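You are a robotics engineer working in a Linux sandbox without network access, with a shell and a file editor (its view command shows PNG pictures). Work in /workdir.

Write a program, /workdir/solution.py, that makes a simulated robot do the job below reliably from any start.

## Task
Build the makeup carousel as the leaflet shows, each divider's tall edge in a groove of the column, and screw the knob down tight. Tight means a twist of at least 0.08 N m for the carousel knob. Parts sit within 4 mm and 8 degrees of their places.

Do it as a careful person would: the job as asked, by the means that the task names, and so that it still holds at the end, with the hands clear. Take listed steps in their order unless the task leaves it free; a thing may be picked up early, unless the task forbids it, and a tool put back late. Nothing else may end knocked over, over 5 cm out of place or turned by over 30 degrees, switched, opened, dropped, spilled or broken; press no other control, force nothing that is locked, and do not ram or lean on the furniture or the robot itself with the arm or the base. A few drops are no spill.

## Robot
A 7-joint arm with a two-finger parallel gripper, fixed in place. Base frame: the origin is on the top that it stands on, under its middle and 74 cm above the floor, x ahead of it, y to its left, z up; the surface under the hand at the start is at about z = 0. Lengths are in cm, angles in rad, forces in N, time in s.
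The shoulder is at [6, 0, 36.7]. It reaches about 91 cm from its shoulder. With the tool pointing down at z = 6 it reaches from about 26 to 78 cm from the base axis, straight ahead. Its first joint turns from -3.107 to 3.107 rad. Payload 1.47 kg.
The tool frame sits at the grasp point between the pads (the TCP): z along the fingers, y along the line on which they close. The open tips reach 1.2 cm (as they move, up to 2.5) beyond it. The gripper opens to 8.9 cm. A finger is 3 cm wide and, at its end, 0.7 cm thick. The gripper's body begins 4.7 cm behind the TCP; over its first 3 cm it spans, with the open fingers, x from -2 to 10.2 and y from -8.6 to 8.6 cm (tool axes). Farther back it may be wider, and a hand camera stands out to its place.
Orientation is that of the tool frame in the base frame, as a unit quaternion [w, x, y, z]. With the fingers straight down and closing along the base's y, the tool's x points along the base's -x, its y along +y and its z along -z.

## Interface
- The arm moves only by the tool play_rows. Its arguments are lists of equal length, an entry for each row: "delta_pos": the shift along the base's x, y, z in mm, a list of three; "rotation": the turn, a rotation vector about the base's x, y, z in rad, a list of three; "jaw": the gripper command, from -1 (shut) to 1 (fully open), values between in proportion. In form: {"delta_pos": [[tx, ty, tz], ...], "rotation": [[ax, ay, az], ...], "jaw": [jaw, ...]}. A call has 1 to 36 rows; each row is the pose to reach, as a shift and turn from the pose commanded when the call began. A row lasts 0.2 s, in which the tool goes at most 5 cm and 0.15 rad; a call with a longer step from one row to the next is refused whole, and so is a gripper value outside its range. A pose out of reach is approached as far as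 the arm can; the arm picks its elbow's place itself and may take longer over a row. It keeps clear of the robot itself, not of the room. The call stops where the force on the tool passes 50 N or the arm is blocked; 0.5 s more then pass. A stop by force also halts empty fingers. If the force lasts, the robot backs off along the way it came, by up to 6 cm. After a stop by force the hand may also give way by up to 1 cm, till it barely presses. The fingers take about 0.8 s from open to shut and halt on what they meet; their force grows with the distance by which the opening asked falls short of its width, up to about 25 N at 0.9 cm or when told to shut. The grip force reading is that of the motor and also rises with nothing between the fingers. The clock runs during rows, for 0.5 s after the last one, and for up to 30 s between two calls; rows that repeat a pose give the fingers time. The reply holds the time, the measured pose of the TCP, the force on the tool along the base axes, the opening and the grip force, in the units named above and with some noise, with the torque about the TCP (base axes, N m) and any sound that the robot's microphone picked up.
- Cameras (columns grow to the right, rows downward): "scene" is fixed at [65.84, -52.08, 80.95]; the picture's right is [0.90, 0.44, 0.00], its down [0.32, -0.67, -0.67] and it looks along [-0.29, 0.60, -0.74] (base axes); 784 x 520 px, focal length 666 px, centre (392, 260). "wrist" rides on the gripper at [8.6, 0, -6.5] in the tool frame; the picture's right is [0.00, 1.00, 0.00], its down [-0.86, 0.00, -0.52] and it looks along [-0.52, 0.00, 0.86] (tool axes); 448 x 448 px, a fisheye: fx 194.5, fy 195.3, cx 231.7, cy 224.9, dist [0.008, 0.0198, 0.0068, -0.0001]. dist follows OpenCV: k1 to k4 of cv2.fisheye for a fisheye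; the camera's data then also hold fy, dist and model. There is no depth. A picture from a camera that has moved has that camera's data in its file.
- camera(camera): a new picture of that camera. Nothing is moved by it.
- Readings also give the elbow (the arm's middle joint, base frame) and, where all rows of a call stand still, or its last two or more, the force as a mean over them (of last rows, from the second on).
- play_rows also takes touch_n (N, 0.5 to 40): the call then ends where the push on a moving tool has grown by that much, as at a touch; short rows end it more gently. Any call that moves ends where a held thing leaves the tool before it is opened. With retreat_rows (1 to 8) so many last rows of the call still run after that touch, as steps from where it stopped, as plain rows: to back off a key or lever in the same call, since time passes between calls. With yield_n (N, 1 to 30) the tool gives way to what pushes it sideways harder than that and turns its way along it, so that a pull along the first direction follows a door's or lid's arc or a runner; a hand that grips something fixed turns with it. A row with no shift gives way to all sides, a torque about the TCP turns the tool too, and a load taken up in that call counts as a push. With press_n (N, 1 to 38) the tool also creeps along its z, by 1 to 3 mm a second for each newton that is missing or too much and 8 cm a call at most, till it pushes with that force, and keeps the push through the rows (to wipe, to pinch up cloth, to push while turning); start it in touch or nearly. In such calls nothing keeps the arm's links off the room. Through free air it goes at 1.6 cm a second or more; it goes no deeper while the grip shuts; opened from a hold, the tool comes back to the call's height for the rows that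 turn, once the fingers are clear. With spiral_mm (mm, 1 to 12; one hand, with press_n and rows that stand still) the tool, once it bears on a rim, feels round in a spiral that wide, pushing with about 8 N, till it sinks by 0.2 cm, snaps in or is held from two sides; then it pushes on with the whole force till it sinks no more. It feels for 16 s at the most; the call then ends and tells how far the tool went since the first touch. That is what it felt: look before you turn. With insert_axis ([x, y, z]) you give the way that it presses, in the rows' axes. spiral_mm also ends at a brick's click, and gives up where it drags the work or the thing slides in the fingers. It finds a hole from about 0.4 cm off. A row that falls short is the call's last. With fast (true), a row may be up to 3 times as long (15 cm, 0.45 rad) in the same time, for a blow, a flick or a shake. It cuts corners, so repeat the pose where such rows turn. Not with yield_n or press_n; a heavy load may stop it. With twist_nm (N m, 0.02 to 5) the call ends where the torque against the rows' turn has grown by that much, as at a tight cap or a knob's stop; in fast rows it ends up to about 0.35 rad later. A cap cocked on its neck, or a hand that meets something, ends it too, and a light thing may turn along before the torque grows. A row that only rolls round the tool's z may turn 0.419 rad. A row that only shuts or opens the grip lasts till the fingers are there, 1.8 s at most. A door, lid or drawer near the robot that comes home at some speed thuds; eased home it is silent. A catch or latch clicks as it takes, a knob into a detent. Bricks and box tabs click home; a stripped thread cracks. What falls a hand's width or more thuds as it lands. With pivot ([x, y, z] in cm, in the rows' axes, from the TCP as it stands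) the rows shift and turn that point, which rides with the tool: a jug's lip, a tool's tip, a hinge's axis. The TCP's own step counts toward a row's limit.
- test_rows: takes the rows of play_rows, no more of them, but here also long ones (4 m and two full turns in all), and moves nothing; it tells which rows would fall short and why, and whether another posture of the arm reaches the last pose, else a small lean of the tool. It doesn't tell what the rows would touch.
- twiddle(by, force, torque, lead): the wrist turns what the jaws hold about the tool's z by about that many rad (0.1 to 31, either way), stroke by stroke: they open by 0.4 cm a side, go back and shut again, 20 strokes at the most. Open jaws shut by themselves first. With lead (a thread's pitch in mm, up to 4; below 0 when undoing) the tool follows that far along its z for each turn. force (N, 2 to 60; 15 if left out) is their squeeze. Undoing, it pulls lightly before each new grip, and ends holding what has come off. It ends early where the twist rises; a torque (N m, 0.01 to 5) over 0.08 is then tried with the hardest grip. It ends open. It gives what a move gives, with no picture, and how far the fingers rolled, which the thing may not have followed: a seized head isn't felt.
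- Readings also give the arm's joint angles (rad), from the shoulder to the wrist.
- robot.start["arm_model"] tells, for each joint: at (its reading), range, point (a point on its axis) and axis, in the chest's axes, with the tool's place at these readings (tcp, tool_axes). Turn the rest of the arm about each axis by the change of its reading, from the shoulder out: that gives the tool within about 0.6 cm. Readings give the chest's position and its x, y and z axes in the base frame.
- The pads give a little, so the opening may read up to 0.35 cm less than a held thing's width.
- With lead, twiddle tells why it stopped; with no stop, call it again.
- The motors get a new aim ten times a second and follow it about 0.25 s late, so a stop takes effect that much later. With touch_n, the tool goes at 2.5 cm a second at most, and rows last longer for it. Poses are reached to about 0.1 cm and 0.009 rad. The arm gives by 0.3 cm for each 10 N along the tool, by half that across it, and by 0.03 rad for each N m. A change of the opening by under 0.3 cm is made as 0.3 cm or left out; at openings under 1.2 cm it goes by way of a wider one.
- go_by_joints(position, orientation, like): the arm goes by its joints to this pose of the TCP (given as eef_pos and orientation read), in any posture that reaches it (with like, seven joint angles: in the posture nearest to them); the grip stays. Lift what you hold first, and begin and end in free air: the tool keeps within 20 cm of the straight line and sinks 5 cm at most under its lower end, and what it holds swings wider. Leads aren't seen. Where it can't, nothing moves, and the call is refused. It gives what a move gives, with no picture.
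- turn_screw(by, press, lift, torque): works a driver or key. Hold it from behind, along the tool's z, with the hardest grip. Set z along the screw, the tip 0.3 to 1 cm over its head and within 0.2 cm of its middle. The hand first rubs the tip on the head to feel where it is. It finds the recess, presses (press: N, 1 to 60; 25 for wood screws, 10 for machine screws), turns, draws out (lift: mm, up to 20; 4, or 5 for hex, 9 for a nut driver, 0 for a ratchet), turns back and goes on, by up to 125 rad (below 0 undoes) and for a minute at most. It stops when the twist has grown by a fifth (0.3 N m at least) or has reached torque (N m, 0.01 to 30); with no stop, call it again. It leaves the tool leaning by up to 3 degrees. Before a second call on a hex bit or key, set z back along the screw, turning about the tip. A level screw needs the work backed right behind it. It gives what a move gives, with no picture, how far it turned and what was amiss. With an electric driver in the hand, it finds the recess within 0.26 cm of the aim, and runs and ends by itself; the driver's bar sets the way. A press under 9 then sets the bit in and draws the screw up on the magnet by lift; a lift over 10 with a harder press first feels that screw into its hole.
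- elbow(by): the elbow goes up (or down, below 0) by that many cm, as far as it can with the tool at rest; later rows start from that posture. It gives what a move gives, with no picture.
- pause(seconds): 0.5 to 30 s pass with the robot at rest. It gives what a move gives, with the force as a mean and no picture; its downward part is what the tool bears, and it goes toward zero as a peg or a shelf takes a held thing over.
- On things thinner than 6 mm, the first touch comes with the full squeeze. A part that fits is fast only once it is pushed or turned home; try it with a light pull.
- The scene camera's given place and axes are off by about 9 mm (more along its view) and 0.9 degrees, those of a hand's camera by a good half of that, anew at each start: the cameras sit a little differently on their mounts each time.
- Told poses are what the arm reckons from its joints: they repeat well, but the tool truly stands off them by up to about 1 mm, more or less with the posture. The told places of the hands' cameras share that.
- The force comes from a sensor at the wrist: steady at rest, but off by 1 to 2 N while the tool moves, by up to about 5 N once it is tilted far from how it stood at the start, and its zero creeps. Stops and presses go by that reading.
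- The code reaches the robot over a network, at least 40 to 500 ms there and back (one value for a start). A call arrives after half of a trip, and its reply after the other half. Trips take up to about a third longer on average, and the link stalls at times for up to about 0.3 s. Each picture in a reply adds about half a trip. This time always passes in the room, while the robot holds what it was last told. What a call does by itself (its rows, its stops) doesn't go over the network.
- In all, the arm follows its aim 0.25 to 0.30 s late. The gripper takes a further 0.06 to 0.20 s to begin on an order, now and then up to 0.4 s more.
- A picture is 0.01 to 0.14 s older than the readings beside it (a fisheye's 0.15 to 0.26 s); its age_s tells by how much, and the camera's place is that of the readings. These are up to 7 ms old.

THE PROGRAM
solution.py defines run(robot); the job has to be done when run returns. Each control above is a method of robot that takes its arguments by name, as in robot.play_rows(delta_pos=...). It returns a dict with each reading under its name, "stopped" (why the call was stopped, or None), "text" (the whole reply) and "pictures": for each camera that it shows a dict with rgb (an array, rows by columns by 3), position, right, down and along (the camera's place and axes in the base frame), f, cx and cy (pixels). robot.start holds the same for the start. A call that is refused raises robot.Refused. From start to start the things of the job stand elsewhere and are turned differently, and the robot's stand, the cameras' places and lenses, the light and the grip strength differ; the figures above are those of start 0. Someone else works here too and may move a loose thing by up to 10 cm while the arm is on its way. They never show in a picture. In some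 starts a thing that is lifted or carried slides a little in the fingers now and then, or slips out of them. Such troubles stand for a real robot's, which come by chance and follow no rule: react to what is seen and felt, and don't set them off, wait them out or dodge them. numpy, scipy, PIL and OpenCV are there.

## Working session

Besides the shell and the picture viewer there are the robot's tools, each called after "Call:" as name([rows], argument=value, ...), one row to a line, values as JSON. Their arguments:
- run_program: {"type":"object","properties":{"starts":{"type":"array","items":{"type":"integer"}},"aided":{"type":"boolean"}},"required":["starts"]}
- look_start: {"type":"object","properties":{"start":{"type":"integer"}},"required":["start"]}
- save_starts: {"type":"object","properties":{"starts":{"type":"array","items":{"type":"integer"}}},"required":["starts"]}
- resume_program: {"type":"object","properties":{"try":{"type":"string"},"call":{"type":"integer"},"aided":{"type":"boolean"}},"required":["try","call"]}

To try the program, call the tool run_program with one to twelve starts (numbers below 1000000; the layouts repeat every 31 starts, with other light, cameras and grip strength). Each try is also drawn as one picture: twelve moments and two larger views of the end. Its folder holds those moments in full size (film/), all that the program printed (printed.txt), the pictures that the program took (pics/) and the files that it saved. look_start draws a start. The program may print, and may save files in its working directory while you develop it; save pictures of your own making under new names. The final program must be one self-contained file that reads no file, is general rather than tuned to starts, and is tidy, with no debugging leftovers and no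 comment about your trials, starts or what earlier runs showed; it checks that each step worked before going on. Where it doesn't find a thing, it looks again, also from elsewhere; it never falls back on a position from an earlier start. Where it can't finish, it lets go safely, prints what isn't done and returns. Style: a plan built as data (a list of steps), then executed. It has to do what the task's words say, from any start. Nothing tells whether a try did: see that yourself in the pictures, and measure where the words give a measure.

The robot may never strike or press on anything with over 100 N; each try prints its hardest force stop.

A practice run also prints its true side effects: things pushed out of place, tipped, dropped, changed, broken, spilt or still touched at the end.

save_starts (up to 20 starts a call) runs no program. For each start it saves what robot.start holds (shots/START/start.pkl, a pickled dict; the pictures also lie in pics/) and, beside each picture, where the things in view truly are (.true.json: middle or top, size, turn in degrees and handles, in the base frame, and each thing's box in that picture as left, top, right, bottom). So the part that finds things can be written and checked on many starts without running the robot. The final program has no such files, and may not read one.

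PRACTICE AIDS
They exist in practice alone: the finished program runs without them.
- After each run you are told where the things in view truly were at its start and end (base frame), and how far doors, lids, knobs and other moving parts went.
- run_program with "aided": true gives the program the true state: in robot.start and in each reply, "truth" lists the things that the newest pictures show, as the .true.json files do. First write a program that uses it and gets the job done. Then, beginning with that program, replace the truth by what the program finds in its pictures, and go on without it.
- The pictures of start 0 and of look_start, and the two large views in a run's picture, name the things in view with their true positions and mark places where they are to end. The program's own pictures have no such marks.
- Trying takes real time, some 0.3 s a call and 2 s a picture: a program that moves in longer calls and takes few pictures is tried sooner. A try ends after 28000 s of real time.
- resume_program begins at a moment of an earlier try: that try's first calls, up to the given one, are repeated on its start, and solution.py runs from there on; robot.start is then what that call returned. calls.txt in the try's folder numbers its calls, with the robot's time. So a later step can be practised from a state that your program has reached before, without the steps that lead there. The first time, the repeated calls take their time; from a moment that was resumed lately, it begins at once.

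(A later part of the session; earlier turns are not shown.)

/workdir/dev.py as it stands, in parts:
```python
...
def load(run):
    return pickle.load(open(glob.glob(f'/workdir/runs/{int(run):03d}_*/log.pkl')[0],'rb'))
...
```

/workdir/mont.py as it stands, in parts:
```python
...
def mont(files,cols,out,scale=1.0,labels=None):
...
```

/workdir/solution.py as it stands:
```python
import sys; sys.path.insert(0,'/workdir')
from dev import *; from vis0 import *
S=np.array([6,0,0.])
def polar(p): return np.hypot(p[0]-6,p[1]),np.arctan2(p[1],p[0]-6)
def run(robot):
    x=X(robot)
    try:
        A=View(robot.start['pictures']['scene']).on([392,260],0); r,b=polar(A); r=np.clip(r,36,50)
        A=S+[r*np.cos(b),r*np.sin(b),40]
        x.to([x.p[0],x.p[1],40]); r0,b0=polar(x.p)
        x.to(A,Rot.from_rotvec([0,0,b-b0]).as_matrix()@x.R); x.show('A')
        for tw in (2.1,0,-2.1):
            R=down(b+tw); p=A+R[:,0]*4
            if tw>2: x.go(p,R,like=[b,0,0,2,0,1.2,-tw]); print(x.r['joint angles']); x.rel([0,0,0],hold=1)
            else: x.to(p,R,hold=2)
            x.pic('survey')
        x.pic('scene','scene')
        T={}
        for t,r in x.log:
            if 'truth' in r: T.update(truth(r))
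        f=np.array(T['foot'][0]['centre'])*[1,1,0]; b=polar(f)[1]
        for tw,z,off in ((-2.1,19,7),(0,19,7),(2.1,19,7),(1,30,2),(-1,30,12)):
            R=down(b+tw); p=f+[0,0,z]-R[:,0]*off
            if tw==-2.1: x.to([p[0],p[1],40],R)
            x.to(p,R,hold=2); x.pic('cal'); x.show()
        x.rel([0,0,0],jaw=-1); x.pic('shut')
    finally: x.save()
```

Call:
run_program(starts=[13,14,15,16,17,18,19,20,21], aided=true)

```text
start 13: the program ran to its end; ended at 42 s after 23 calls; force stops 0; side effects: none; picture: runs/015_start13/film.png
truly, at the start (base frame, cm): carousel foot middle [19.0, 39.8, 7.1], turned -87.0 degrees; large carousel dish middle [27.5, 60.7, 1.4], turned 94.0 degrees; grooved column middle [46.4, 56.4, 5.0], turned -120.0 degrees; carousel divider middle [23.0, 26.3, 5.4], turned -150.0 degrees; carousel divider middle [25.5, 22.0, 5.4], turned -150.0 degrees; carousel divider middle [28.0, 17.7, 5.4], turned -150.0 degrees; small carousel dish middle [44.8, 3.9, 1.2], turned 87.0 degrees; carousel knob middle [36.4, 34.6, 1.7], turned 14.0 degrees; slotted block middle [25.5, 22.0, 1.1], turned -60.0 degrees; leaflet middle [65.4, 36.7, 13.3], turned -88.0 degrees
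truly, at the end (base frame, cm): carousel foot middle [19.0, 39.8, 7.1], turned -87.0 degrees; large carousel dish middle [27.5, 60.7, 1.4], turned 94.0 degrees; grooved column middle [46.4, 56.4, 5.0], turned -120.0 degrees; carousel divider middle [23.0, 26.3, 5.4], turned -150.0 degrees; carousel divider middle [25.5, 22.0, 5.4], turned -150.0 degrees; carousel divider middle [28.0, 17.7, 5.4], turned -150.0 degrees; small carousel dish middle [44.8, 3.9, 1.2], turned 87.0 degrees; carousel knob middle [36.4, 34.6, 1.7], turned 14.0 degrees; slotted block middle [25.5, 22.0, 1.1], turned -60.0 degrees
A 3.1 [28.18, 34.01, 39.97] [0.0, -0.01, 1.0, -0.001] F [-0.1, -0.2, 0.2] M [0.03, -0.01, 0.0] w 8.89 0.0  
[1.075, -0.312, 0.007, 2.15, 0.002, 1.304, -2.011]
 21.4 [14.37, 45.04, 18.9] [0.0, 0.911, -0.411, 0.001] F [0.0, 0.0, 0.0] M [0.0, 0.0, 0.01] w 8.89 0.1  ['mean force: [0.15, 0.16, -0.36]']
 26.3 [16.89, 33.12, 19.03] [0.003, 0.808, 0.589, 0.001] F [0.0, -0.2, -0.1] M [0.02, 0.01, 0.01] w 8.89 0.1  ['mean force: [0.12, -0.23, -0.09]']
 30.9 [25.85, 41.32, 19.02] [0.0, -0.105, 0.994, -0.001] F [-0.1, -0.2, 0.0] M [0.03, 0.0, 0.01] w 8.89 0.1  ['mean force: [-0.01, -0.11, 0.0]']
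 34.2 [20.18, 38.2, 29.92] [0.001, 0.428, 0.904, 0.002] F [-0.1, -0.1, -0.2] M [0.01, -0.01, 0.0] w 8.89 0.0  ['mean force: [-0.23, -0.14, -0.03]']
 38.9 [7.44, 36.79, 30.05] [-0.001, 0.992, 0.126, -0.001] F [-0.1, -0.3, -0.1] M [0.03, -0.01, 0.01] w 8.89 0.0  ['mean force: [-0.06, -0.27, 0.02]']

start 14: the program ran to its end; ended at 45 s after 23 calls; force stops 0; side effects: none; picture: runs/015_start14/film.png
truly, at the start (base frame, cm): carousel foot middle [53.1, 8.7, 7.1], turned -26.0 degrees; large carousel dish middle [25.4, 16.7, 1.4], turned 154.0 degrees; grooved column middle [38.2, -6.6, 5.0], turned -100.0 degrees; carousel divider middle [50.0, -14.3, 5.4], turned -151.0 degrees; carousel divider middle [52.4, -18.6, 5.4], turned -151.0 degrees; carousel divider middle [54.9, -23.0, 5.4], turned -151.0 degrees; small carousel dish middle [74.0, -12.7, 1.2], turned -177.0 degrees; carousel knob middle [57.5, -9.6, 1.7], turned -32.0 degrees; slotted block middle [52.4, -18.6, 1.1], turned -61.0 degrees
truly, at the end (base frame, cm): carousel foot middle [53.1, 8.7, 7.1], turned -26.0 degrees; large carousel dish middle [25.4, 16.7, 1.4], turned 154.0 degrees; grooved column middle [38.2, -6.6, 5.0], turned -100.0 degrees; carousel divider middle [50.0, -14.3, 5.4], turned -151.0 degrees; carousel divider middle [52.4, -18.6, 5.4], turned -151.0 degrees; carousel divider middle [54.9, -23.0, 5.4], turned -151.0 degrees; small carousel dish middle [74.0, -12.7, 1.2], turned -177.0 degrees; carousel knob middle [57.5, -9.6, 1.7], turned -32.0 degrees; leaflet middle [69.9, 21.7, 13.3], turned -44.0 degrees
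A 3.8 [52.56, -2.03, 39.93] [-0.001, -0.315, 0.949, 0.0] F [0.2, 0.1, -0.4] M [-0.02, 0.02, 0.0] w 8.89 0.0  
[-0.007, -0.113, 0.038, 1.957, 0.007, 1.295, -2.028]
 25.6 [55.49, 15.25, 18.94] [0.001, -0.574, 0.819, 0.002] F [0.1, 0.0, -0.1] M [0.0, 0.02, 0.01] w 8.89 0.1  ['mean force: [0.32, -0.05, -0.4]']
 30.3 [46.21, 7.48, 18.96] [-0.004, 0.996, 0.091, 0.002] F [0.4, 0.1, -0.1] M [-0.02, 0.05, 0.01] w 8.89 0.0  ['mean force: [0.11, 0.06, -0.26]']
 34.9 [57.74, 3.41, 19.08] [0.001, 0.415, 0.91, 0.002] F [0.1, -0.3, -0.1] M [0.04, 0.02, 0.01] w 8.89 0.3  ['mean force: [0.13, -0.25, -0.1]']
 38.0 [52.26, 6.81, 30.01] [0.0, 0.831, 0.556, 0.0] F [0.5, -0.1, 0.0] M [0.01, 0.09, 0.01] w 8.89 0.1  ['mean force: [-0.05, 0.11, -0.03]']
 42.4 [44.93, 17.47, 30.0] [-0.002, 0.919, -0.395, 0.001] F [-0.2, -0.3, 0.2] M [0.05, -0.03, 0.0] w 8.89 0.0  ['mean force: [-0.03, -0.09, 0.08]']

start 15: the program ran to its end; ended at 41 s after 23 calls; force stops 0; side effects: none; picture: runs/015_start15/film.png
truly, at the start (base frame, cm): carousel foot middle [50.5, 4.3, 7.1], turned 161.0 degrees; large carousel dish middle [26.4, 14.9, 1.4], turned 121.0 degrees; grooved column middle [46.8, 21.7, 5.0], turned -57.0 degrees; carousel divider middle [54.8, -19.9, 5.4], turned -124.0 degrees; carousel divider middle [59.0, -22.7, 5.4], turned -124.0 degrees; carousel divider middle [63.2, -25.4, 5.4], turned -124.0 degrees; small carousel dish middle [69.9, -6.5, 1.2], turned -133.0 degrees; carousel knob middle [35.7, -21.8, 1.7], turned 173.0 degrees; slotted block middle [59.0, -22.7, 1.1], turned -34.0 degrees
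truly, at the end (base frame, cm): carousel foot middle [50.5, 4.3, 7.1], turned 161.0 degrees; large carousel dish middle [26.4, 14.9, 1.4], turned 121.0 degrees; grooved column middle [46.8, 21.7, 5.0], turned -57.0 degrees; carousel divider middle [54.8, -19.9, 5.4], turned -124.0 degrees; carousel divider middle [59.0, -22.7, 5.4], turned -124.0 degrees; carousel divider middle [63.2, -25.4, 5.4], turned -124.0 degrees; small carousel dish middle [69.9, -6.5, 1.2], turned -133.0 degrees; carousel knob middle [35.7, -21.8, 1.7], turned 173.0 degrees; leaflet middle [63.0, 29.0, 13.3], turned -44.0 degrees
A 3.6 [50.84, -6.21, 39.98] [0.0, -0.201, 0.98, -0.001] F [-0.1, 0.0, 0.0] M [0.01, -0.02, 0.0] w 8.88 0.1  
[-0.084, -0.159, 0.023, 2.004, 0.007, 1.295, -2.026]
 23.9 [53.44, 10.58, 18.96] [0.001, -0.539, 0.842, 0.001] F [-0.1, -0.3, 0.2] M [0.05, -0.01, -0.01] w 8.88 0.1  ['mean force: [0.1, -0.13, -0.02]']
 28.1 [43.55, 3.66, 19.04] [-0.001, 0.999, 0.049, 0.002] F [0.1, 0.1, 0.1] M [0.0, 0.02, -0.01] w 8.88 0.0  ['mean force: [-0.01, -0.02, 0.02]']
 32.2 [54.61, -1.43, 19.0] [0.0, 0.456, 0.89, 0.001] F [-0.1, -0.3, 0.1] M [0.05, -0.02, -0.01] w 8.88 0.1  ['mean force: [0.06, -0.33, 0.15]']
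 34.9 [49.59, 2.55, 30.04] [0.0, 0.853, 0.522, -0.001] F [-0.1, -0.2, -0.1] M [0.04, -0.02, -0.01] w 8.88 0.2  ['mean force: [-0.21, -0.12, 0.01]']
 39.0 [43.06, 13.73, 29.93] [-0.002, 0.899, -0.438, 0.0] F [0.0, -0.3, 0.1] M [0.04, -0.01, -0.01] w 8.88 0.0  ['mean force: [-0.14, -0.16, 0.0]']

start 16: the program ran to its end; ended at 50 s after 23 calls; force stops 0; side effects: none; picture: runs/015_start16/film.png
truly, at the start (base frame, cm): carousel foot middle [52.0, 5.1, 7.1], turned -111.0 degrees; large carousel dish middle [23.7, 13.2, 1.4], turned 147.0 degrees; grooved column middle [30.9, 28.6, 5.0], turned -157.0 degrees; carousel divider middle [47.5, -20.4, 5.4], turned -134.0 degrees; carousel divider middle [51.1, -23.9, 5.4], turned -134.0 degrees; carousel divider middle [54.7, -27.3, 5.4], turned -134.0 degrees; small carousel dish middle [72.6, -11.3, 1.2], turned 177.0 degrees; carousel knob middle [34.1, 2.3, 1.7], turned 100.0 degrees; slotted block middle [51.1, -23.9, 1.1], turned -44.0 degrees
truly, at the end (base frame, cm): carousel foot middle [52.0, 5.1, 7.1], turned -111.0 degrees; large carousel dish middle [23.7, 13.2, 1.4], turned 147.0 degrees; grooved column middle [30.9, 28.6, 5.0], turned -157.0 degrees; carousel divider middle [47.5, -20.4, 5.4], turned -134.0 degrees; carousel divider middle [51.1, -23.9, 5.4], turned -134.0 degrees; carousel divider middle [54.7, -27.3, 5.4], turned -134.0 degrees; small carousel dish middle [72.6, -11.3, 1.2], turned 177.0 degrees; carousel knob middle [34.1, 2.3, 1.7], turned 100.0 degrees; leaflet middle [69.2, 23.9, 13.3], turned -45.0 degrees
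A 5.3 [56.03, 1.8, 40.1] [-0.003, -0.349, 0.937, -0.003] F [0.3, -0.2, 0.2] M [0.04, 0.03, 0.0] w 8.88 0.1  
[-0.284, 0.005, 0.394, 1.827, -0.005, 1.307, -2.025]
 28.5 [54.86, 11.48, 18.96] [0.001, -0.548, 0.837, -0.001] F [0.1, -0.1, -0.3] M [0.01, 0.02, 0.0] w 8.88 0.2  ['mean force: [0.3, 0.08, -0.31]']
 33.3 [45.02, 4.36, 18.99] [0.0, 0.999, 0.052, -0.002] F [0.2, 0.0, 0.0] M [0.0, 0.03, 0.0] w 8.88 0.1  ['mean force: [0.1, 0.02, -0.08]']
 38.4 [56.24, -0.51, 18.94] [0.001, 0.449, 0.894, 0.002] F [0.4, 0.1, 0.0] M [-0.01, 0.06, 0.0] w 8.88 0.0  ['mean force: [0.44, -0.04, -0.12]']
 41.9 [50.99, 3.32, 30.03] [0.002, 0.849, 0.529, 0.001] F [0.0, 0.0, -0.2] M [0.0, 0.0, 0.0] w 8.88 0.2  ['mean force: [-0.02, 0.07, 0.0]']
 46.8 [44.47, 14.36, 30.0] [-0.001, 0.903, -0.43, 0.004] F [0.3, -0.1, 0.1] M [0.02, 0.05, 0.0] w 8.88 0.0  ['mean force: [0.24, 0.0, 0.02]']

start 17: the program ran to its end; ended at 43 s after 23 calls; force stops 0; side effects: none; picture: runs/015_start17/film.png
truly, at the start (base frame, cm): carousel foot middle [41.1, -0.5, 7.1], turned -133.0 degrees; large carousel dish middle [25.5, 12.2, 1.4], turned 142.0 degrees; grooved column middle [41.3, 23.2, 5.0], turned 42.0 degrees; carousel divider middle [50.4, -18.7, 5.4], turned -100.0 degrees; carousel divider middle [55.3, -19.6, 5.4], turned -100.0 degrees; carousel divider middle [60.2, -20.5, 5.4], turned -100.0 degrees; small carousel dish middle [67.8, -7.9, 1.2], turned 98.0 degrees; carousel knob middle [50.3, 12.1, 1.7], turned 89.0 degrees; slotted block middle [55.3, -19.6, 1.1], turned -10.0 degrees
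truly, at the end (base frame, cm): carousel foot middle [41.1, -0.5, 7.1], turned -133.0 degrees; large carousel dish middle [25.5, 12.2, 1.4], turned 142.0 degrees; grooved column middle [41.3, 23.2, 5.0], turned 42.0 degrees; carousel divider middle [50.4, -18.7, 5.4], turned -100.0 degrees; carousel divider middle [55.3, -19.6, 5.4], turned -100.0 degrees; carousel divider middle [60.2, -20.5, 5.4], turned -100.0 degrees; small carousel dish middle [67.8, -7.9, 1.2], turned 98.0 degrees; carousel knob middle [50.3, 12.1, 1.7], turned 89.0 degrees; leaflet middle [69.3, 22.7, 13.3], turned -42.0 degrees
A 4.3 [55.24, 3.14, 39.94] [-0.002, -0.305, 0.952, 0.0] F [-0.1, -0.4, 0.0] M [0.07, -0.02, 0.02] w 8.88 0.0  
[-0.365, -0.021, 0.496, 1.854, 0.01, 1.306, -2.037]
 24.6 [44.67, 5.51, 18.96] [0.0, -0.492, 0.87, 0.001] F [0.0, -0.1, 0.4] M [0.01, 0.0, -0.01] w 8.88 0.0  ['mean force: [0.56, -0.27, -0.11]']
 28.9 [34.15, -0.4, 19.01] [-0.003, 1.0, -0.008, -0.001] F [0.2, -0.4, -0.1] M [0.05, 0.04, 0.0] w 8.88 0.0  ['mean force: [0.27, -0.35, -0.07]']
 33.3 [44.55, -6.65, 19.0] [0.001, 0.504, 0.864, 0.003] F [0.1, -0.3, 0.1] M [0.04, 0.01, 0.0] w 8.88 0.0  ['mean force: [0.14, -0.19, 0.23]']
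 36.2 [39.97, -2.14, 30.05] [-0.001, 0.881, 0.473, 0.0] F [0.3, -0.4, 0.0] M [0.06, 0.04, 0.0] w 8.88 0.1  ['mean force: [0.05, -0.26, -0.08]']
 40.4 [34.77, 9.63, 30.02] [-0.001, 0.874, -0.486, 0.0] F [0.5, -0.2, 0.1] M [0.04, 0.07, 0.01] w 8.88 0.1  ['mean force: [0.35, -0.14, 0.14]']

start 18: the program ran to its end; ended at 42 s after 23 calls; force stops 0; side effects: none; picture: runs/015_start18/film.png
truly, at the start (base frame, cm): carousel foot middle [54.5, 1.3, 7.1], turned 42.0 degrees; large carousel dish middle [28.8, 5.9, 1.4], turned 145.0 degrees; grooved column middle [41.6, 29.5, 5.0], turned -101.0 degrees; carousel divider middle [47.3, -12.0, 5.4], turned -137.0 degrees; carousel divider middle [50.7, -15.7, 5.4], turned -137.0 degrees; carousel divider middle [54.1, -19.3, 5.4], turned -137.0 degrees; small carousel dish middle [73.1, -15.2, 1.2], turned -92.0 degrees; carousel knob middle [37.1, -12.9, 1.7], turned 27.0 degrees
truly, at the end (base frame, cm): carousel foot middle [54.5, 1.3, 7.1], turned 42.0 degrees; large carousel dish middle [28.8, 5.9, 1.4], turned 145.0 degrees; grooved column middle [41.6, 29.5, 5.0], turned -101.0 degrees; carousel divider middle [47.3, -12.0, 5.4], turned -137.0 degrees; carousel divider middle [50.7, -15.7, 5.4], turned -137.0 degrees; carousel divider middle [54.1, -19.3, 5.4], turned -137.0 degrees; small carousel dish middle [73.1, -15.2, 1.2], turned -92.0 degrees; carousel knob middle [37.1, -12.9, 1.7], turned 27.0 degrees; leaflet middle [74.7, 18.4, 13.3], turned -46.0 degrees; slotted block middle [50.7, -15.7, 1.1], turned -47.0 degrees
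A 4.7 [50.36, 0.53, 39.93] [0.002, 0.354, 0.935, 0.001] F [0.1, 0.4, 0.1] M [-0.07, 0.01, -0.01] w 8.89 0.0  
[0.07, -0.187, 0.023, 2.032, 0.005, 1.295, -2.018]
 22.0 [57.88, 7.4, 18.95] [0.002, -0.508, 0.862, -0.002] F [0.1, 0.2, 0.1] M [-0.02, 0.02, -0.01] w 8.89 0.0  ['mean force: [0.6, 0.2, -0.12]']
 26.8 [47.52, 1.09, 18.97] [0.0, 1.0, 0.016, -0.001] F [0.0, 0.1, -0.1] M [-0.01, 0.0, -0.01] w 8.89 0.0  ['mean force: [-0.04, 0.05, -0.14]']
 31.3 [58.16, -4.6, 18.99] [0.0, 0.487, 0.873, 0.001] F [0.1, -0.2, 0.3] M [0.03, 0.0, -0.01] w 8.89 0.0  ['mean force: [-0.12, -0.33, 0.02]']
 34.5 [53.45, -0.48, 30.06] [0.0, 0.871, 0.492, 0.0] F [0.1, 0.1, 0.3] M [-0.01, 0.01, -0.01] w 8.89 0.1  ['mean force: [0.14, 0.15, 0.24]']
 39.1 [47.74, 11.25, 29.99] [0.001, 0.884, -0.468, 0.0] F [0.0, 0.3, 0.6] M [-0.05, -0.01, -0.01] w 8.89 0.0  ['mean force: [0.0, 0.27, 0.51]']

start 19: the program ran to its end; ended at 47 s after 23 calls; force stops 0; side effects: none; picture: runs/015_start19/film.png
truly, at the start (base frame, cm): carousel foot middle [58.4, -0.9, 7.1], turned 46.0 degrees; large carousel dish middle [29.4, 7.8, 1.4], turned 157.0 degrees; grooved column middle [42.2, 22.5, 5.0], turned 125.0 degrees; carousel divider middle [45.7, -21.7, 5.4], turned -109.0 degrees; carousel divider middle [50.4, -23.4, 5.4], turned -109.0 degrees; carousel divider middle [55.1, -25.0, 5.4], turned -109.0 degrees; small carousel dish middle [69.1, -16.2, 1.2], turned 40.0 degrees; carousel knob middle [43.1, -4.1, 1.7], turned 149.0 degrees; slotted block middle [50.4, -23.4, 1.1], turned -19.0 degrees
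truly, at the end (base frame, cm): carousel foot middle [58.4, -0.9, 7.1], turned 46.0 degrees; large carousel dish middle [29.4, 7.8, 1.4], turned 157.0 degrees; grooved column middle [42.2, 22.5, 5.0], turned 125.0 degrees; carousel divider middle [45.7, -21.7, 5.4], turned -109.0 degrees; carousel divider middle [50.4, -23.4, 5.4], turned -109.0 degrees; carousel divider middle [55.1, -25.0, 5.4], turned -109.0 degrees; small carousel dish middle [69.1, -16.2, 1.2], turned 40.0 degrees; carousel knob middle [43.1, -4.1, 1.7], turned 149.0 degrees; leaflet middle [73.7, 15.2, 13.3], turned -44.0 degrees; slotted block middle [50.4, -23.4, 1.1], turned -19.0 degrees
A 3.8 [50.56, -3.15, 40.02] [-0.001, -0.305, 0.952, 0.0] F [0.1, -0.1, 0.1] M [0.01, 0.01, 0.01] w 8.88 0.2  
[-0.01, -0.176, 0.016, 2.021, 0.005, 1.295, -2.021]
 26.4 [62.05, 5.01, 19.04] [0.001, -0.491, 0.871, 0.002] F [0.1, 0.0, 0.1] M [0.01, 0.01, 0.0] w 8.88 0.0  ['mean force: [0.15, -0.04, -0.24]']
 31.1 [51.32, -0.8, 18.98] [-0.002, 1.0, -0.009, 0.003] F [0.0, -0.1, 0.1] M [0.03, 0.0, -0.01] w 8.88 0.0  ['mean force: [-0.14, -0.05, 0.01]']
 36.0 [61.9, -6.93, 18.97] [0.001, 0.506, 0.862, 0.001] F [-0.2, 0.0, 0.0] M [0.0, -0.03, -0.01] w 8.88 0.1  ['mean force: [-0.09, -0.08, 0.01]']
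 39.3 [57.31, -2.59, 30.04] [0.001, 0.881, 0.473, 0.0] F [-0.1, 0.0, 0.0] M [0.01, -0.02, -0.01] w 8.88 0.0  ['mean force: [-0.28, 0.12, 0.25]']
 44.1 [52.07, 9.32, 29.96] [-0.004, 0.874, -0.486, 0.001] F [-0.1, 0.0, 0.0] M [0.01, -0.01, 0.0] w 8.88 0.0  ['mean force: [-0.1, -0.01, 0.02]']

start 20: the program ran to its end; ended at 49 s after 23 calls; force stops 0; side effects: none; picture: runs/015_start20/film.png
truly, at the start (base frame, cm): carousel foot middle [53.3, 4.1, 7.1], turned 142.0 degrees; large carousel dish middle [24.0, 12.9, 1.4], turned 146.0 degrees; grooved column middle [38.2, -1.2, 5.0], turned 32.0 degrees; carousel divider middle [53.1, -17.9, 5.4], turned -125.0 degrees; carousel divider middle [57.2, -20.8, 5.4], turned -125.0 degrees; carousel divider middle [61.3, -23.7, 5.4], turned -125.0 degrees; small carousel dish middle [70.8, -12.5, 1.2], turned -98.0 degrees; carousel knob middle [30.3, -3.9, 1.7], turned -11.0 degrees; slotted block middle [57.2, -20.8, 1.1], turned -35.0 degrees
truly, at the end (base frame, cm): carousel foot middle [53.3, 4.1, 7.1], turned 142.0 degrees; large carousel dish middle [24.0, 12.9, 1.4], turned 146.0 degrees; grooved column middle [38.2, -1.2, 5.0], turned 32.0 degrees; carousel divider middle [53.1, -17.9, 5.4], turned -125.0 degrees; carousel divider middle [57.2, -20.8, 5.4], turned -125.0 degrees; carousel divider middle [61.3, -23.7, 5.4], turned -125.0 degrees; small carousel dish middle [70.8, -12.5, 1.2], turned -98.0 degrees; carousel knob middle [30.3, -3.9, 1.7], turned -11.0 degrees; leaflet middle [61.9, 27.9, 13.3], turned -42.0 degrees
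A 4.4 [55.82, -5.01, 39.91] [-0.003, -0.232, 0.973, 0.0] F [0.3, 0.3, 0.3] M [-0.05, 0.04, 0.0] w 8.88 0.1  
[-0.433, 0.005, 0.405, 1.827, -0.003, 1.309, -2.025]
 27.6 [56.32, 10.4, 19.05] [0.0, -0.535, 0.845, 0.001] F [0.0, 0.3, -0.1] M [-0.05, 0.01, 0.01] w 8.88 0.1  ['mean force: [0.25, 0.36, -0.26]']
 32.4 [46.33, 3.45, 19.0] [0.0, 0.999, 0.043, -0.001] F [0.1, 0.4, 0.3] M [-0.06, 0.02, 0.01] w 8.88 0.1  ['mean force: [0.09, 0.21, 0.22]']
 37.5 [57.36, -1.62, 18.96] [0.0, 0.461, 0.887, -0.003] F [-0.1, 0.2, 0.4] M [-0.02, 0.0, -0.01] w 8.88 0.0  ['mean force: [-0.03, 0.17, 0.35]']
 40.8 [52.34, 2.39, 29.99] [0.002, 0.855, 0.519, 0.001] F [0.0, 0.0, 0.2] M [-0.01, 0.0, 0.0] w 8.88 0.1  ['mean force: [-0.06, 0.23, 0.47]']
 45.6 [45.98, 13.57, 30.0] [-0.001, 0.897, -0.441, 0.0] F [0.2, 0.2, 0.2] M [-0.03, 0.04, 0.0] w 8.88 0.0  ['mean force: [-0.06, 0.27, 0.22]']

start 21: the program ran to its end; ended at 47 s after 23 calls; force stops 0; side effects: none; picture: runs/015_start21/film.png
truly, at the start (base frame, cm): carousel foot middle [52.6, -17.3, 7.1], turned 74.0 degrees; large carousel dish middle [28.3, -10.7, 1.4], turned 156.0 degrees; grooved column middle [43.0, 11.5, 5.0], turned -143.0 degrees; carousel divider middle [72.5, -7.9, 5.4], turned -111.0 degrees; carousel divider middle [77.2, -9.7, 5.4], turned -111.0 degrees; carousel divider middle [81.8, -11.5, 5.4], turned -111.0 degrees; small carousel dish middle [77.2, 6.2, 1.2], turned -62.0 degrees; carousel knob middle [57.9, 7.3, 1.7], turned -45.0 degrees; leaflet middle [49.7, 26.3, 13.3], turned 0.0 degrees
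truly, at the end (base frame, cm): carousel foot middle [52.6, -17.3, 7.1], turned 74.0 degrees; large carousel dish middle [28.3, -10.7, 1.4], turned 156.0 degrees; grooved column middle [43.0, 11.5, 5.0], turned -143.0 degrees; carousel divider middle [72.5, -7.9, 5.4], turned -111.0 degrees; carousel divider middle [77.2, -9.7, 5.4], turned -111.0 degrees; carousel divider middle [81.8, -11.5, 5.4], turned -111.0 degrees; small carousel dish middle [77.2, 6.2, 1.2], turned -62.0 degrees; carousel knob middle [57.9, 7.3, 1.7], turned -45.0 degrees; leaflet middle [49.7, 26.3, 13.3], turned 0.0 degrees; slotted block middle [77.2, -9.7, 1.1], turned -21.0 degrees
A 5.0 [55.32, -8.44, 39.91] [-0.002, 0.358, 0.934, 0.001] F [0.1, 0.0, -0.2] M [-0.03, 0.01, 0.01] w 8.87 0.0  
[-0.038, 0.003, -0.058, 1.826, -0.002, 1.311, -2.023]
 24.0 [58.03, -12.83, 18.95] [-0.001, -0.335, 0.942, 0.0] F [0.1, 0.2, 0.2] M [-0.02, 0.02, 0.0] w 8.87 0.0  ['mean force: [0.18, 0.0, -0.23]']
 29.4 [46.04, -14.86, 19.04] [0.0, 0.984, -0.176, 0.001] F [-0.1, 0.1, 0.0] M [-0.02, -0.02, -0.01] w 8.87 0.0  ['mean force: [-0.08, -0.01, -0.02]']
 34.5 [53.77, -24.22, 18.96] [0.001, 0.644, 0.765, -0.002] F [-0.1, 0.1, -0.1] M [-0.01, -0.02, -0.01] w 8.87 0.0  ['mean force: [-0.05, 0.1, 0.0]']
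 38.1 [51.03, -18.46, 30.06] [0.001, 0.948, 0.317, 0.001] F [0.0, 0.0, -0.3] M [0.0, 0.0, -0.01] w 8.87 0.1  ['mean force: [-0.29, 0.21, 0.12]']
 43.1 [50.03, -5.59, 30.0] [0.0, 0.779, -0.627, 0.002] F [-0.2, 0.2, 0.4] M [-0.03, -0.03, -0.01] w 8.87 0.1  ['mean force: [-0.23, 0.07, 0.04]']
```

```bash
cd /workdir && sed -i "s/; x.show('A')//; s/; print(x.r\['joint angles'\])//; s/; x.show()//" solution.py && grep -n "show\|print" solution.py
```

```text
(no output)
```

Call:
run_program(starts=[22,23,24,25,26,27,28,29,30,0], aided=true)

```text
start 22: the program ran to its end; ended at 36 s after 23 calls; force stops 0; side effects: none; picture: runs/016_start22/film.png
truly, at the start (base frame, cm): carousel foot middle [56.0, -4.6, 7.1], turned -23.0 degrees; large carousel dish middle [37.0, 10.6, 1.4], turned 132.0 degrees; grooved column middle [50.7, 17.4, 5.0], turned -87.0 degrees; carousel divider middle [66.4, -21.4, 5.4], turned -171.0 degrees; carousel divider middle [67.2, -26.4, 5.4], turned -171.0 degrees; carousel divider middle [67.9, -31.3, 5.4], turned -171.0 degrees; small carousel dish middle [82.1, -18.0, 1.2], turned -59.0 degrees; carousel knob middle [48.5, -24.8, 1.7], turned -105.0 degrees; leaflet middle [69.6, 20.4, 13.3], turned -49.0 degrees
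truly, at the end (base frame, cm): carousel foot middle [56.0, -4.6, 7.1], turned -23.0 degrees; large carousel dish middle [37.0, 10.6, 1.4], turned 132.0 degrees; grooved column middle [50.7, 17.4, 5.0], turned -87.0 degrees; carousel divider middle [66.4, -21.4, 5.4], turned -171.0 degrees; carousel divider middle [67.2, -26.4, 5.4], turned -171.0 degrees; carousel divider middle [67.9, -31.3, 5.4], turned -171.0 degrees; small carousel dish middle [82.1, -18.0, 1.2], turned -59.0 degrees; carousel knob middle [48.5, -24.8, 1.7], turned -105.0 degrees; leaflet middle [69.6, 20.4, 13.3], turned -49.0 degrees

start 23: the program ran to its end; ended at 45 s after 23 calls; force stops 0; side effects: none; picture: runs/016_start23/film.png
truly, at the start (base frame, cm): carousel foot middle [56.2, 1.6, 7.1], turned 50.0 degrees; large carousel dish middle [37.2, 14.3, 1.4], turned 135.0 degrees; grooved column middle [44.3, 34.5, 5.0], turned -111.0 degrees; carousel divider middle [55.7, -23.6, 5.4], turned -114.0 degrees; carousel divider middle [60.2, -25.6, 5.4], turned -114.0 degrees; carousel divider middle [64.8, -27.7, 5.4], turned -114.0 degrees; small carousel dish middle [39.7, -9.5, 1.2], turned -32.0 degrees; carousel knob middle [47.3, 24.1, 1.7], turned 42.0 degrees; slotted block middle [60.2, -25.6, 1.1], turned -24.0 degrees; leaflet middle [72.5, 21.2, 13.3], turned -45.0 degrees
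truly, at the end (base frame, cm): carousel foot middle [56.2, 1.6, 7.1], turned 50.0 degrees; large carousel dish middle [37.2, 14.3, 1.4], turned 135.0 degrees; grooved column middle [44.3, 34.5, 5.0], turned -111.0 degrees; carousel divider middle [55.7, -23.6, 5.4], turned -114.0 degrees; carousel divider middle [60.2, -25.6, 5.4], turned -114.0 degrees; carousel divider middle [64.8, -27.7, 5.4], turned -114.0 degrees; small carousel dish middle [39.7, -9.5, 1.2], turned -32.0 degrees; carousel knob middle [47.3, 24.1, 1.7], turned 42.0 degrees; leaflet middle [72.5, 21.2, 13.3], turned -45.0 degrees

start 24: the program ran to its end; ended at 39 s after 23 calls; force stops 0; side effects: none; picture: runs/016_start24/film.png
truly, at the start (base frame, cm): carousel foot middle [50.2, 6.8, 7.1], turned -16.0 degrees; large carousel dish middle [26.0, 16.2, 1.4], turned 144.0 degrees; grooved column middle [44.7, 27.5, 5.0], turned -23.0 degrees; carousel divider middle [52.4, -14.8, 5.4], turned -172.0 degrees; carousel divider middle [53.2, -19.8, 5.4], turned -172.0 degrees; carousel divider middle [53.9, -24.7, 5.4], turned -172.0 degrees; small carousel dish middle [68.6, -4.6, 1.2], turned 91.0 degrees; carousel knob middle [31.4, -7.2, 1.7], turned 131.0 degrees; leaflet middle [64.7, 29.0, 13.3], turned -45.0 degrees; slotted block middle [53.2, -19.8, 1.1], turned -82.0 degrees
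truly, at the end (base frame, cm): carousel foot middle [50.2, 6.8, 7.1], turned -16.0 degrees; large carousel dish middle [26.0, 16.2, 1.4], turned 144.0 degrees; grooved column middle [44.7, 27.5, 5.0], turned -23.0 degrees; carousel divider middle [52.4, -14.8, 5.4], turned -172.0 degrees; carousel divider middle [53.2, -19.8, 5.4], turned -172.0 degrees; carousel divider middle [53.9, -24.7, 5.4], turned -172.0 degrees; small carousel dish middle [68.6, -4.6, 1.2], turned 91.0 degrees; carousel knob middle [31.4, -7.2, 1.7], turned 131.0 degrees; leaflet middle [64.7, 29.0, 13.3], turned -45.0 degrees

start 25: the program ran to its end; ended at 41 s after 23 calls; force stops 0; side effects: none; picture: runs/016_start25/film.png
truly, at the start (base frame, cm): carousel foot middle [35.5, 34.1, 7.1], turned 39.0 degrees; large carousel dish middle [29.0, 7.5, 1.4], turned -168.0 degrees; grooved column middle [29.2, 51.5, 5.0], turned -140.0 degrees; carousel divider middle [54.2, 38.6, 5.4], turned -22.0 degrees; carousel divider middle [56.1, 43.2, 5.4], turned -22.0 degrees; carousel divider middle [57.9, 47.9, 5.4], turned -22.0 degrees; small carousel dish middle [44.9, 52.8, 1.2], turned 129.0 degrees; carousel knob middle [43.7, 21.7, 1.7], turned 77.0 degrees; leaflet middle [11.4, 55.1, 13.3], turned 45.0 degrees; slotted block middle [56.1, 43.2, 1.1], turned 68.0 degrees
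truly, at the end (base frame, cm): carousel foot middle [35.5, 34.1, 7.1], turned 39.0 degrees; large carousel dish middle [29.0, 7.5, 1.4], turned -168.0 degrees; grooved column middle [29.2, 51.5, 5.0], turned -140.0 degrees; carousel divider middle [54.2, 38.6, 5.4], turned -22.0 degrees; carousel divider middle [56.1, 43.2, 5.4], turned -22.0 degrees; carousel divider middle [57.9, 47.9, 5.4], turned -22.0 degrees; small carousel dish middle [44.9, 52.8, 1.2], turned 129.0 degrees; carousel knob middle [43.7, 21.7, 1.7], turned 77.0 degrees; leaflet middle [11.4, 55.1, 13.3], turned 45.0 degrees; slotted block middle [56.1, 43.2, 1.1], turned 68.0 degrees

start 26: the program ran to its end; ended at 43 s after 23 calls; force stops 0; side effects: none; picture: runs/016_start26/film.png
truly, at the start (base frame, cm): carousel foot middle [50.6, -2.5, 7.1], turned 123.0 degrees; large carousel dish middle [30.9, 10.7, 1.4], turned 135.0 degrees; grooved column middle [57.1, 10.9, 5.0], turned 155.0 degrees; carousel divider middle [50.5, -24.9, 5.4], turned -109.0 degrees; carousel divider middle [55.3, -26.6, 5.4], turned -109.0 degrees; carousel divider middle [60.0, -28.2, 5.4], turned -109.0 degrees; small carousel dish middle [72.9, -18.3, 1.2], turned 93.0 degrees; carousel knob middle [40.2, -19.2, 1.7], turned 92.0 degrees; leaflet middle [74.2, 15.9, 13.3], turned -49.0 degrees
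truly, at the end (base frame, cm): carousel foot middle [50.6, -2.5, 7.1], turned 123.0 degrees; large carousel dish middle [30.9, 10.7, 1.4], turned 135.0 degrees; grooved column middle [57.1, 10.9, 5.0], turned 155.0 degrees; carousel divider middle [50.5, -24.9, 5.4], turned -109.0 degrees; carousel divider middle [55.3, -26.6, 5.4], turned -109.0 degrees; carousel divider middle [60.0, -28.2, 5.4], turned -109.0 degrees; small carousel dish middle [72.9, -18.3, 1.2], turned 93.0 degrees; carousel knob middle [40.2, -19.2, 1.7], turned 92.0 degrees; leaflet middle [74.2, 15.9, 13.3], turned -49.0 degrees

start 27: the program ran to its end; ended at 42 s after 23 calls; force stops 0; side effects: none; picture: runs/016_start27/film.png
truly, at the start (base frame, cm): carousel foot middle [44.6, -1.0, 7.1], turned 90.0 degrees; large carousel dish middle [26.9, 19.2, 1.4], turned 121.0 degrees; grooved column middle [58.1, 12.7, 5.0], turned -148.0 degrees; carousel divider middle [51.1, -20.0, 5.4], turned -158.0 degrees; carousel divider middle [53.0, -24.6, 5.4], turned -158.0 degrees; carousel divider middle [54.9, -29.2, 5.4], turned -158.0 degrees; small carousel dish middle [63.9, -13.3, 1.2], turned 140.0 degrees; carousel knob middle [48.3, 21.6, 1.7], turned 137.0 degrees; slotted block middle [53.0, -24.6, 1.1], turned -68.0 degrees
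truly, at the end (base frame, cm): carousel foot middle [44.6, -1.0, 7.1], turned 90.0 degrees; large carousel dish middle [26.9, 19.2, 1.4], turned 121.0 degrees; grooved column middle [58.1, 12.7, 5.0], turned -148.0 degrees; carousel divider middle [51.1, -20.0, 5.4], turned -158.0 degrees; carousel divider middle [53.0, -24.6, 5.4], turned -158.0 degrees; carousel divider middle [54.9, -29.2, 5.4], turned -158.0 degrees; small carousel dish middle [63.9, -13.3, 1.2], turned 140.0 degrees; carousel knob middle [48.3, 21.6, 1.7], turned 137.0 degrees; leaflet middle [70.8, 21.5, 13.3], turned -48.0 degrees

start 28: the program ran to its end; ended at 47 s after 23 calls; force stops 0; side effects: none; picture: runs/016_start28/film.png
truly, at the start (base frame, cm): carousel foot middle [27.6, 53.2, 7.1], turned 70.0 degrees; large carousel dish middle [21.6, 75.9, 1.4], turned 90.0 degrees; grooved column middle [42.2, 61.0, 5.0], turned 12.0 degrees; carousel divider middle [22.6, 36.6, 5.4], turned -166.0 degrees; carousel divider middle [23.8, 31.8, 5.4], turned -166.0 degrees; carousel divider middle [25.0, 26.9, 5.4], turned -166.0 degrees; small carousel dish middle [40.8, 20.9, 1.2], turned -167.0 degrees; carousel knob middle [12.6, 61.7, 1.7], turned -33.0 degrees; slotted block middle [23.8, 31.8, 1.1], turned -76.0 degrees
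truly, at the end (base frame, cm): carousel foot middle [27.6, 53.2, 7.1], turned 70.0 degrees; large carousel dish middle [21.6, 75.9, 1.4], turned 90.0 degrees; grooved column middle [42.2, 61.0, 5.0], turned 12.0 degrees; carousel divider middle [22.6, 36.6, 5.4], turned -166.0 degrees; carousel divider middle [23.8, 31.8, 5.4], turned -166.0 degrees; carousel divider middle [25.0, 26.9, 5.4], turned -166.0 degrees; small carousel dish middle [40.8, 20.9, 1.2], turned -167.0 degrees; carousel knob middle [12.6, 61.7, 1.7], turned -33.0 degrees; slotted block middle [23.8, 31.8, 1.1], turned -76.0 degrees

start 29: the program ran to its end; ended at 36 s after 23 calls; force stops 0; side effects: none; picture: runs/016_start29/film.png
truly, at the start (base frame, cm): carousel foot middle [42.4, 25.3, 7.1], turned 132.0 degrees; large carousel dish middle [30.8, 0.5, 1.4], turned -163.0 degrees; grooved column middle [28.0, 32.0, 5.0], turned -32.0 degrees; carousel divider middle [62.2, 29.9, 5.4], turned -48.0 degrees; carousel divider middle [65.9, 33.2, 5.4], turned -48.0 degrees; carousel divider middle [69.6, 36.5, 5.4], turned -48.0 degrees; small carousel dish middle [54.8, 46.7, 1.2], turned 4.0 degrees; carousel knob middle [20.8, 26.4, 1.7], turned -115.0 degrees; leaflet middle [20.9, 47.7, 13.3], turned 49.0 degrees
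truly, at the end (base frame, cm): carousel foot middle [42.4, 25.3, 7.1], turned 132.0 degrees; large carousel dish middle [30.8, 0.5, 1.4], turned -163.0 degrees; grooved column middle [28.0, 32.0, 5.0], turned -32.0 degrees; carousel divider middle [62.2, 29.9, 5.4], turned -48.0 degrees; carousel divider middle [65.9, 33.2, 5.4], turned -48.0 degrees; carousel divider middle [69.6, 36.5, 5.4], turned -48.0 degrees; small carousel dish middle [54.8, 46.7, 1.2], turned 4.0 degrees; carousel knob middle [20.8, 26.4, 1.7], turned -115.0 degrees; leaflet middle [20.9, 47.7, 13.3], turned 49.0 degrees

start 30: the program ran to its end; ended at 38 s after 23 calls; force stops 0; side effects: none; picture: runs/016_start30/film.png
truly, at the start (base frame, cm): carousel foot middle [37.7, 8.0, 7.1], turned 160.0 degrees; large carousel dish middle [15.8, 21.8, 1.4], turned 134.0 degrees; grooved column middle [33.7, 39.3, 5.0], turned 57.0 degrees; carousel divider middle [35.9, -18.1, 5.4], turned -141.0 degrees; carousel divider middle [39.1, -22.0, 5.4], turned -141.0 degrees; carousel divider middle [42.2, -25.9, 5.4], turned -141.0 degrees; small carousel dish middle [56.3, -9.6, 1.2], turned 66.0 degrees; carousel knob middle [45.8, 19.4, 1.7], turned -81.0 degrees; leaflet middle [58.6, 27.5, 13.3], turned -45.0 degrees
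truly, at the end (base frame, cm): carousel foot middle [37.7, 8.0, 7.1], turned 160.0 degrees; large carousel dish middle [15.8, 21.8, 1.4], turned 134.0 degrees; grooved column middle [33.7, 39.3, 5.0], turned 57.0 degrees; carousel divider middle [35.9, -18.1, 5.4], turned -141.0 degrees; carousel divider middle [39.1, -22.0, 5.4], turned -141.0 degrees; carousel divider middle [42.2, -25.9, 5.4], turned -141.0 degrees; small carousel dish middle [56.3, -9.6, 1.2], turned 66.0 degrees; carousel knob middle [45.8, 19.4, 1.7], turned -81.0 degrees; leaflet middle [58.6, 27.5, 13.3], turned -45.0 degrees

start 0: the program ran to its end; ended at 49 s after 23 calls; force stops 0; side effects: none; picture: runs/016_start0/film.png
truly, at the start (base frame, cm): carousel foot middle [45.3, 10.9, 7.1], turned -115.0 degrees; large carousel dish middle [17.2, 23.2, 1.4], turned 115.0 degrees; grooved column middle [39.9, 26.1, 5.0], turned 6.0 degrees; carousel divider middle [43.2, -11.0, 5.4], turned -126.0 degrees; carousel divider middle [47.3, -13.9, 5.4], turned -126.0 degrees; carousel divider middle [51.4, -16.8, 5.4], turned -126.0 degrees; small carousel dish middle [64.1, -7.4, 1.2], turned 73.0 degrees; carousel knob middle [26.9, 4.0, 1.7], turned -142.0 degrees; slotted block middle [47.3, -13.9, 1.1], turned -36.0 degrees
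truly, at the end (base frame, cm): carousel foot middle [45.3, 10.9, 7.1], turned -115.0 degrees; large carousel dish middle [17.2, 23.2, 1.4], turned 115.0 degrees; grooved column middle [39.9, 26.1, 5.0], turned 6.0 degrees; carousel divider middle [43.2, -11.0, 5.4], turned -126.0 degrees; carousel divider middle [47.3, -13.9, 5.4], turned -126.0 degrees; carousel divider middle [51.4, -16.8, 5.4], turned -126.0 degrees; small carousel dish middle [64.1, -7.4, 1.2], turned 73.0 degrees; carousel knob middle [26.9, 4.0, 1.7], turned -142.0 degrees; leaflet middle [66.3, 27.0, 13.3], turned -46.0 degrees
```

```bash
cd /workdir && cat > data.py <<'E'
import pickle,glob,numpy as np
def survey(s):
    f=[g for r in ('014','015','016') for g in glob.glob(f'/workdir/runs/{r}_start{s}/log.pkl')][0]
    return pickle.load(open(f,'rb'))
def true(L):
    T={}
    for t,r in L:
        for x in r.get('truth',[]):
            T[(x['name'].replace('carousel ','').split()[0],tuple(x['centre']))]=x
    o={}
    for (n,c),x in T.items(): o.setdefault(n,[]).append(x)
    return o
E
python - <<'E'
from data import *; from mont import mont
ims=[];lab=[]
for s in (3,13,21,28):
    L=survey(s)
    for t,r in L:
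        if t=='survey': ims.append(r['pictures']['wrist']['rgb'][...,::-1].copy()); lab.append(s)
    import cv2
    ims.append(cv2.resize([r for t,r in L if t=='scene'][0]['pictures']['scene']['rgb'][...,::-1],(448,297),interpolation=cv2.INTER_AREA)); lab.append(s)
mont(ims,4,'tmp/m.png',1.0,lab)
E
```

```text
(no output)
```

View /workdir/tmp/m.png

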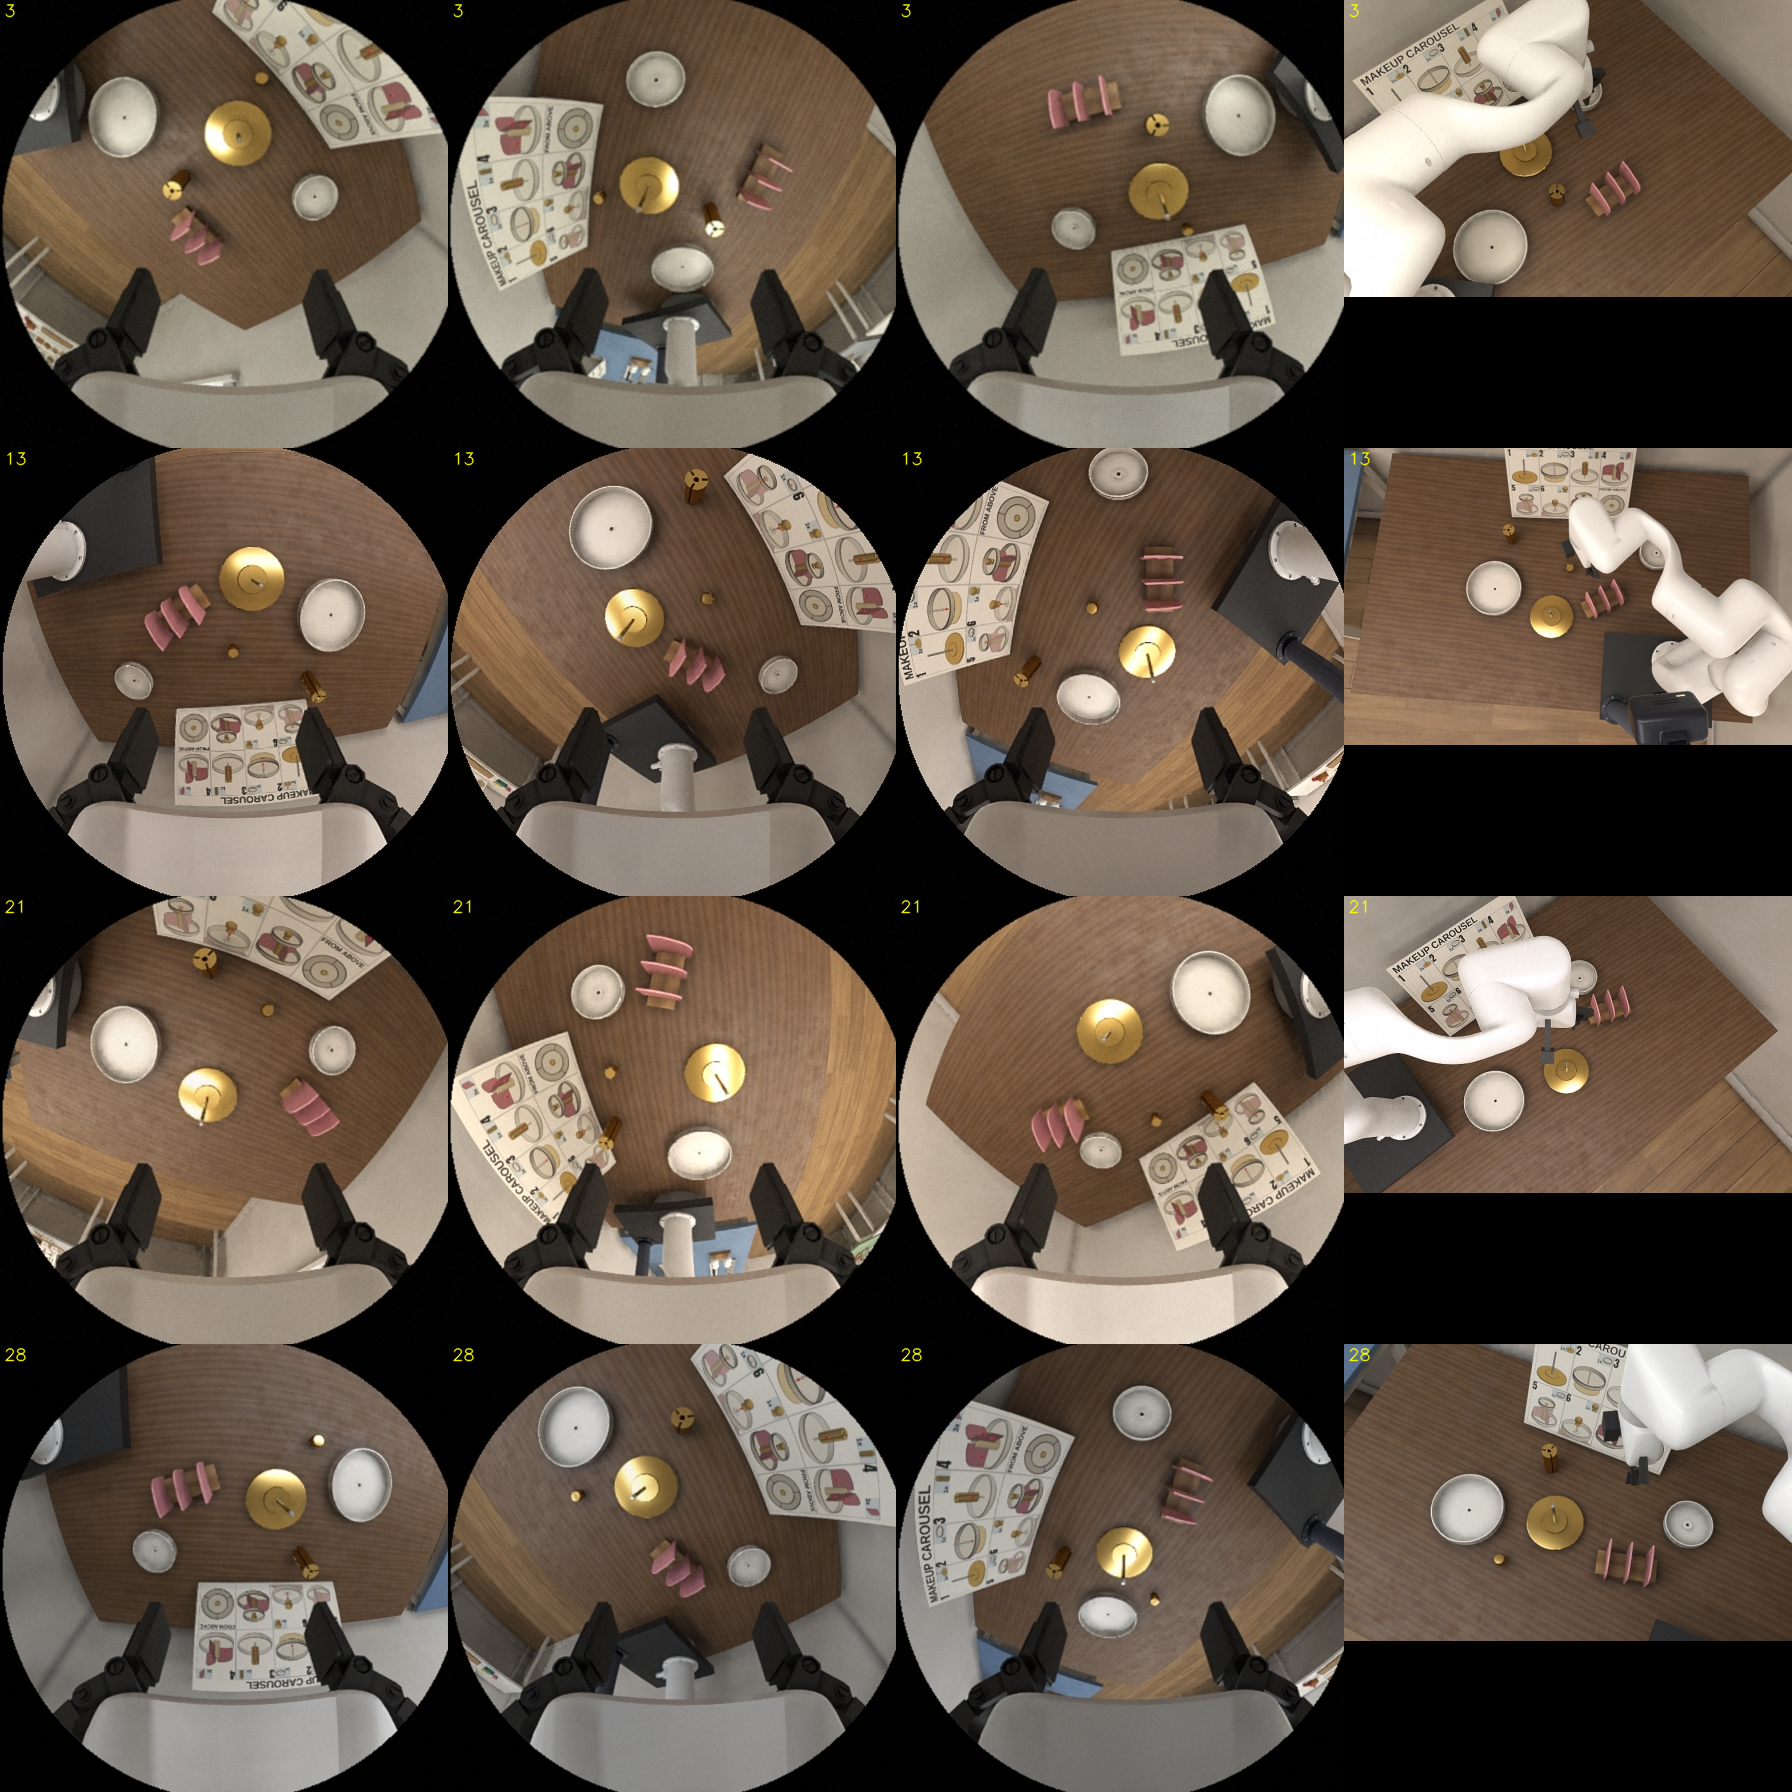

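```bash
cd /workdir && python - <<'E'
from data import *; from mont import mont
ims=[];lab=[]
for s in range(30):
    L=survey(s)
    r=[r for t,r in L if t=='survey'][1]
    ims.append(r['pictures']['wrist']['rgb'][:330,:,::-1].copy()); lab.append(s)
mont(ims,5,'tmp/m.png',.8,lab)
E
```

```text
(no output)
```

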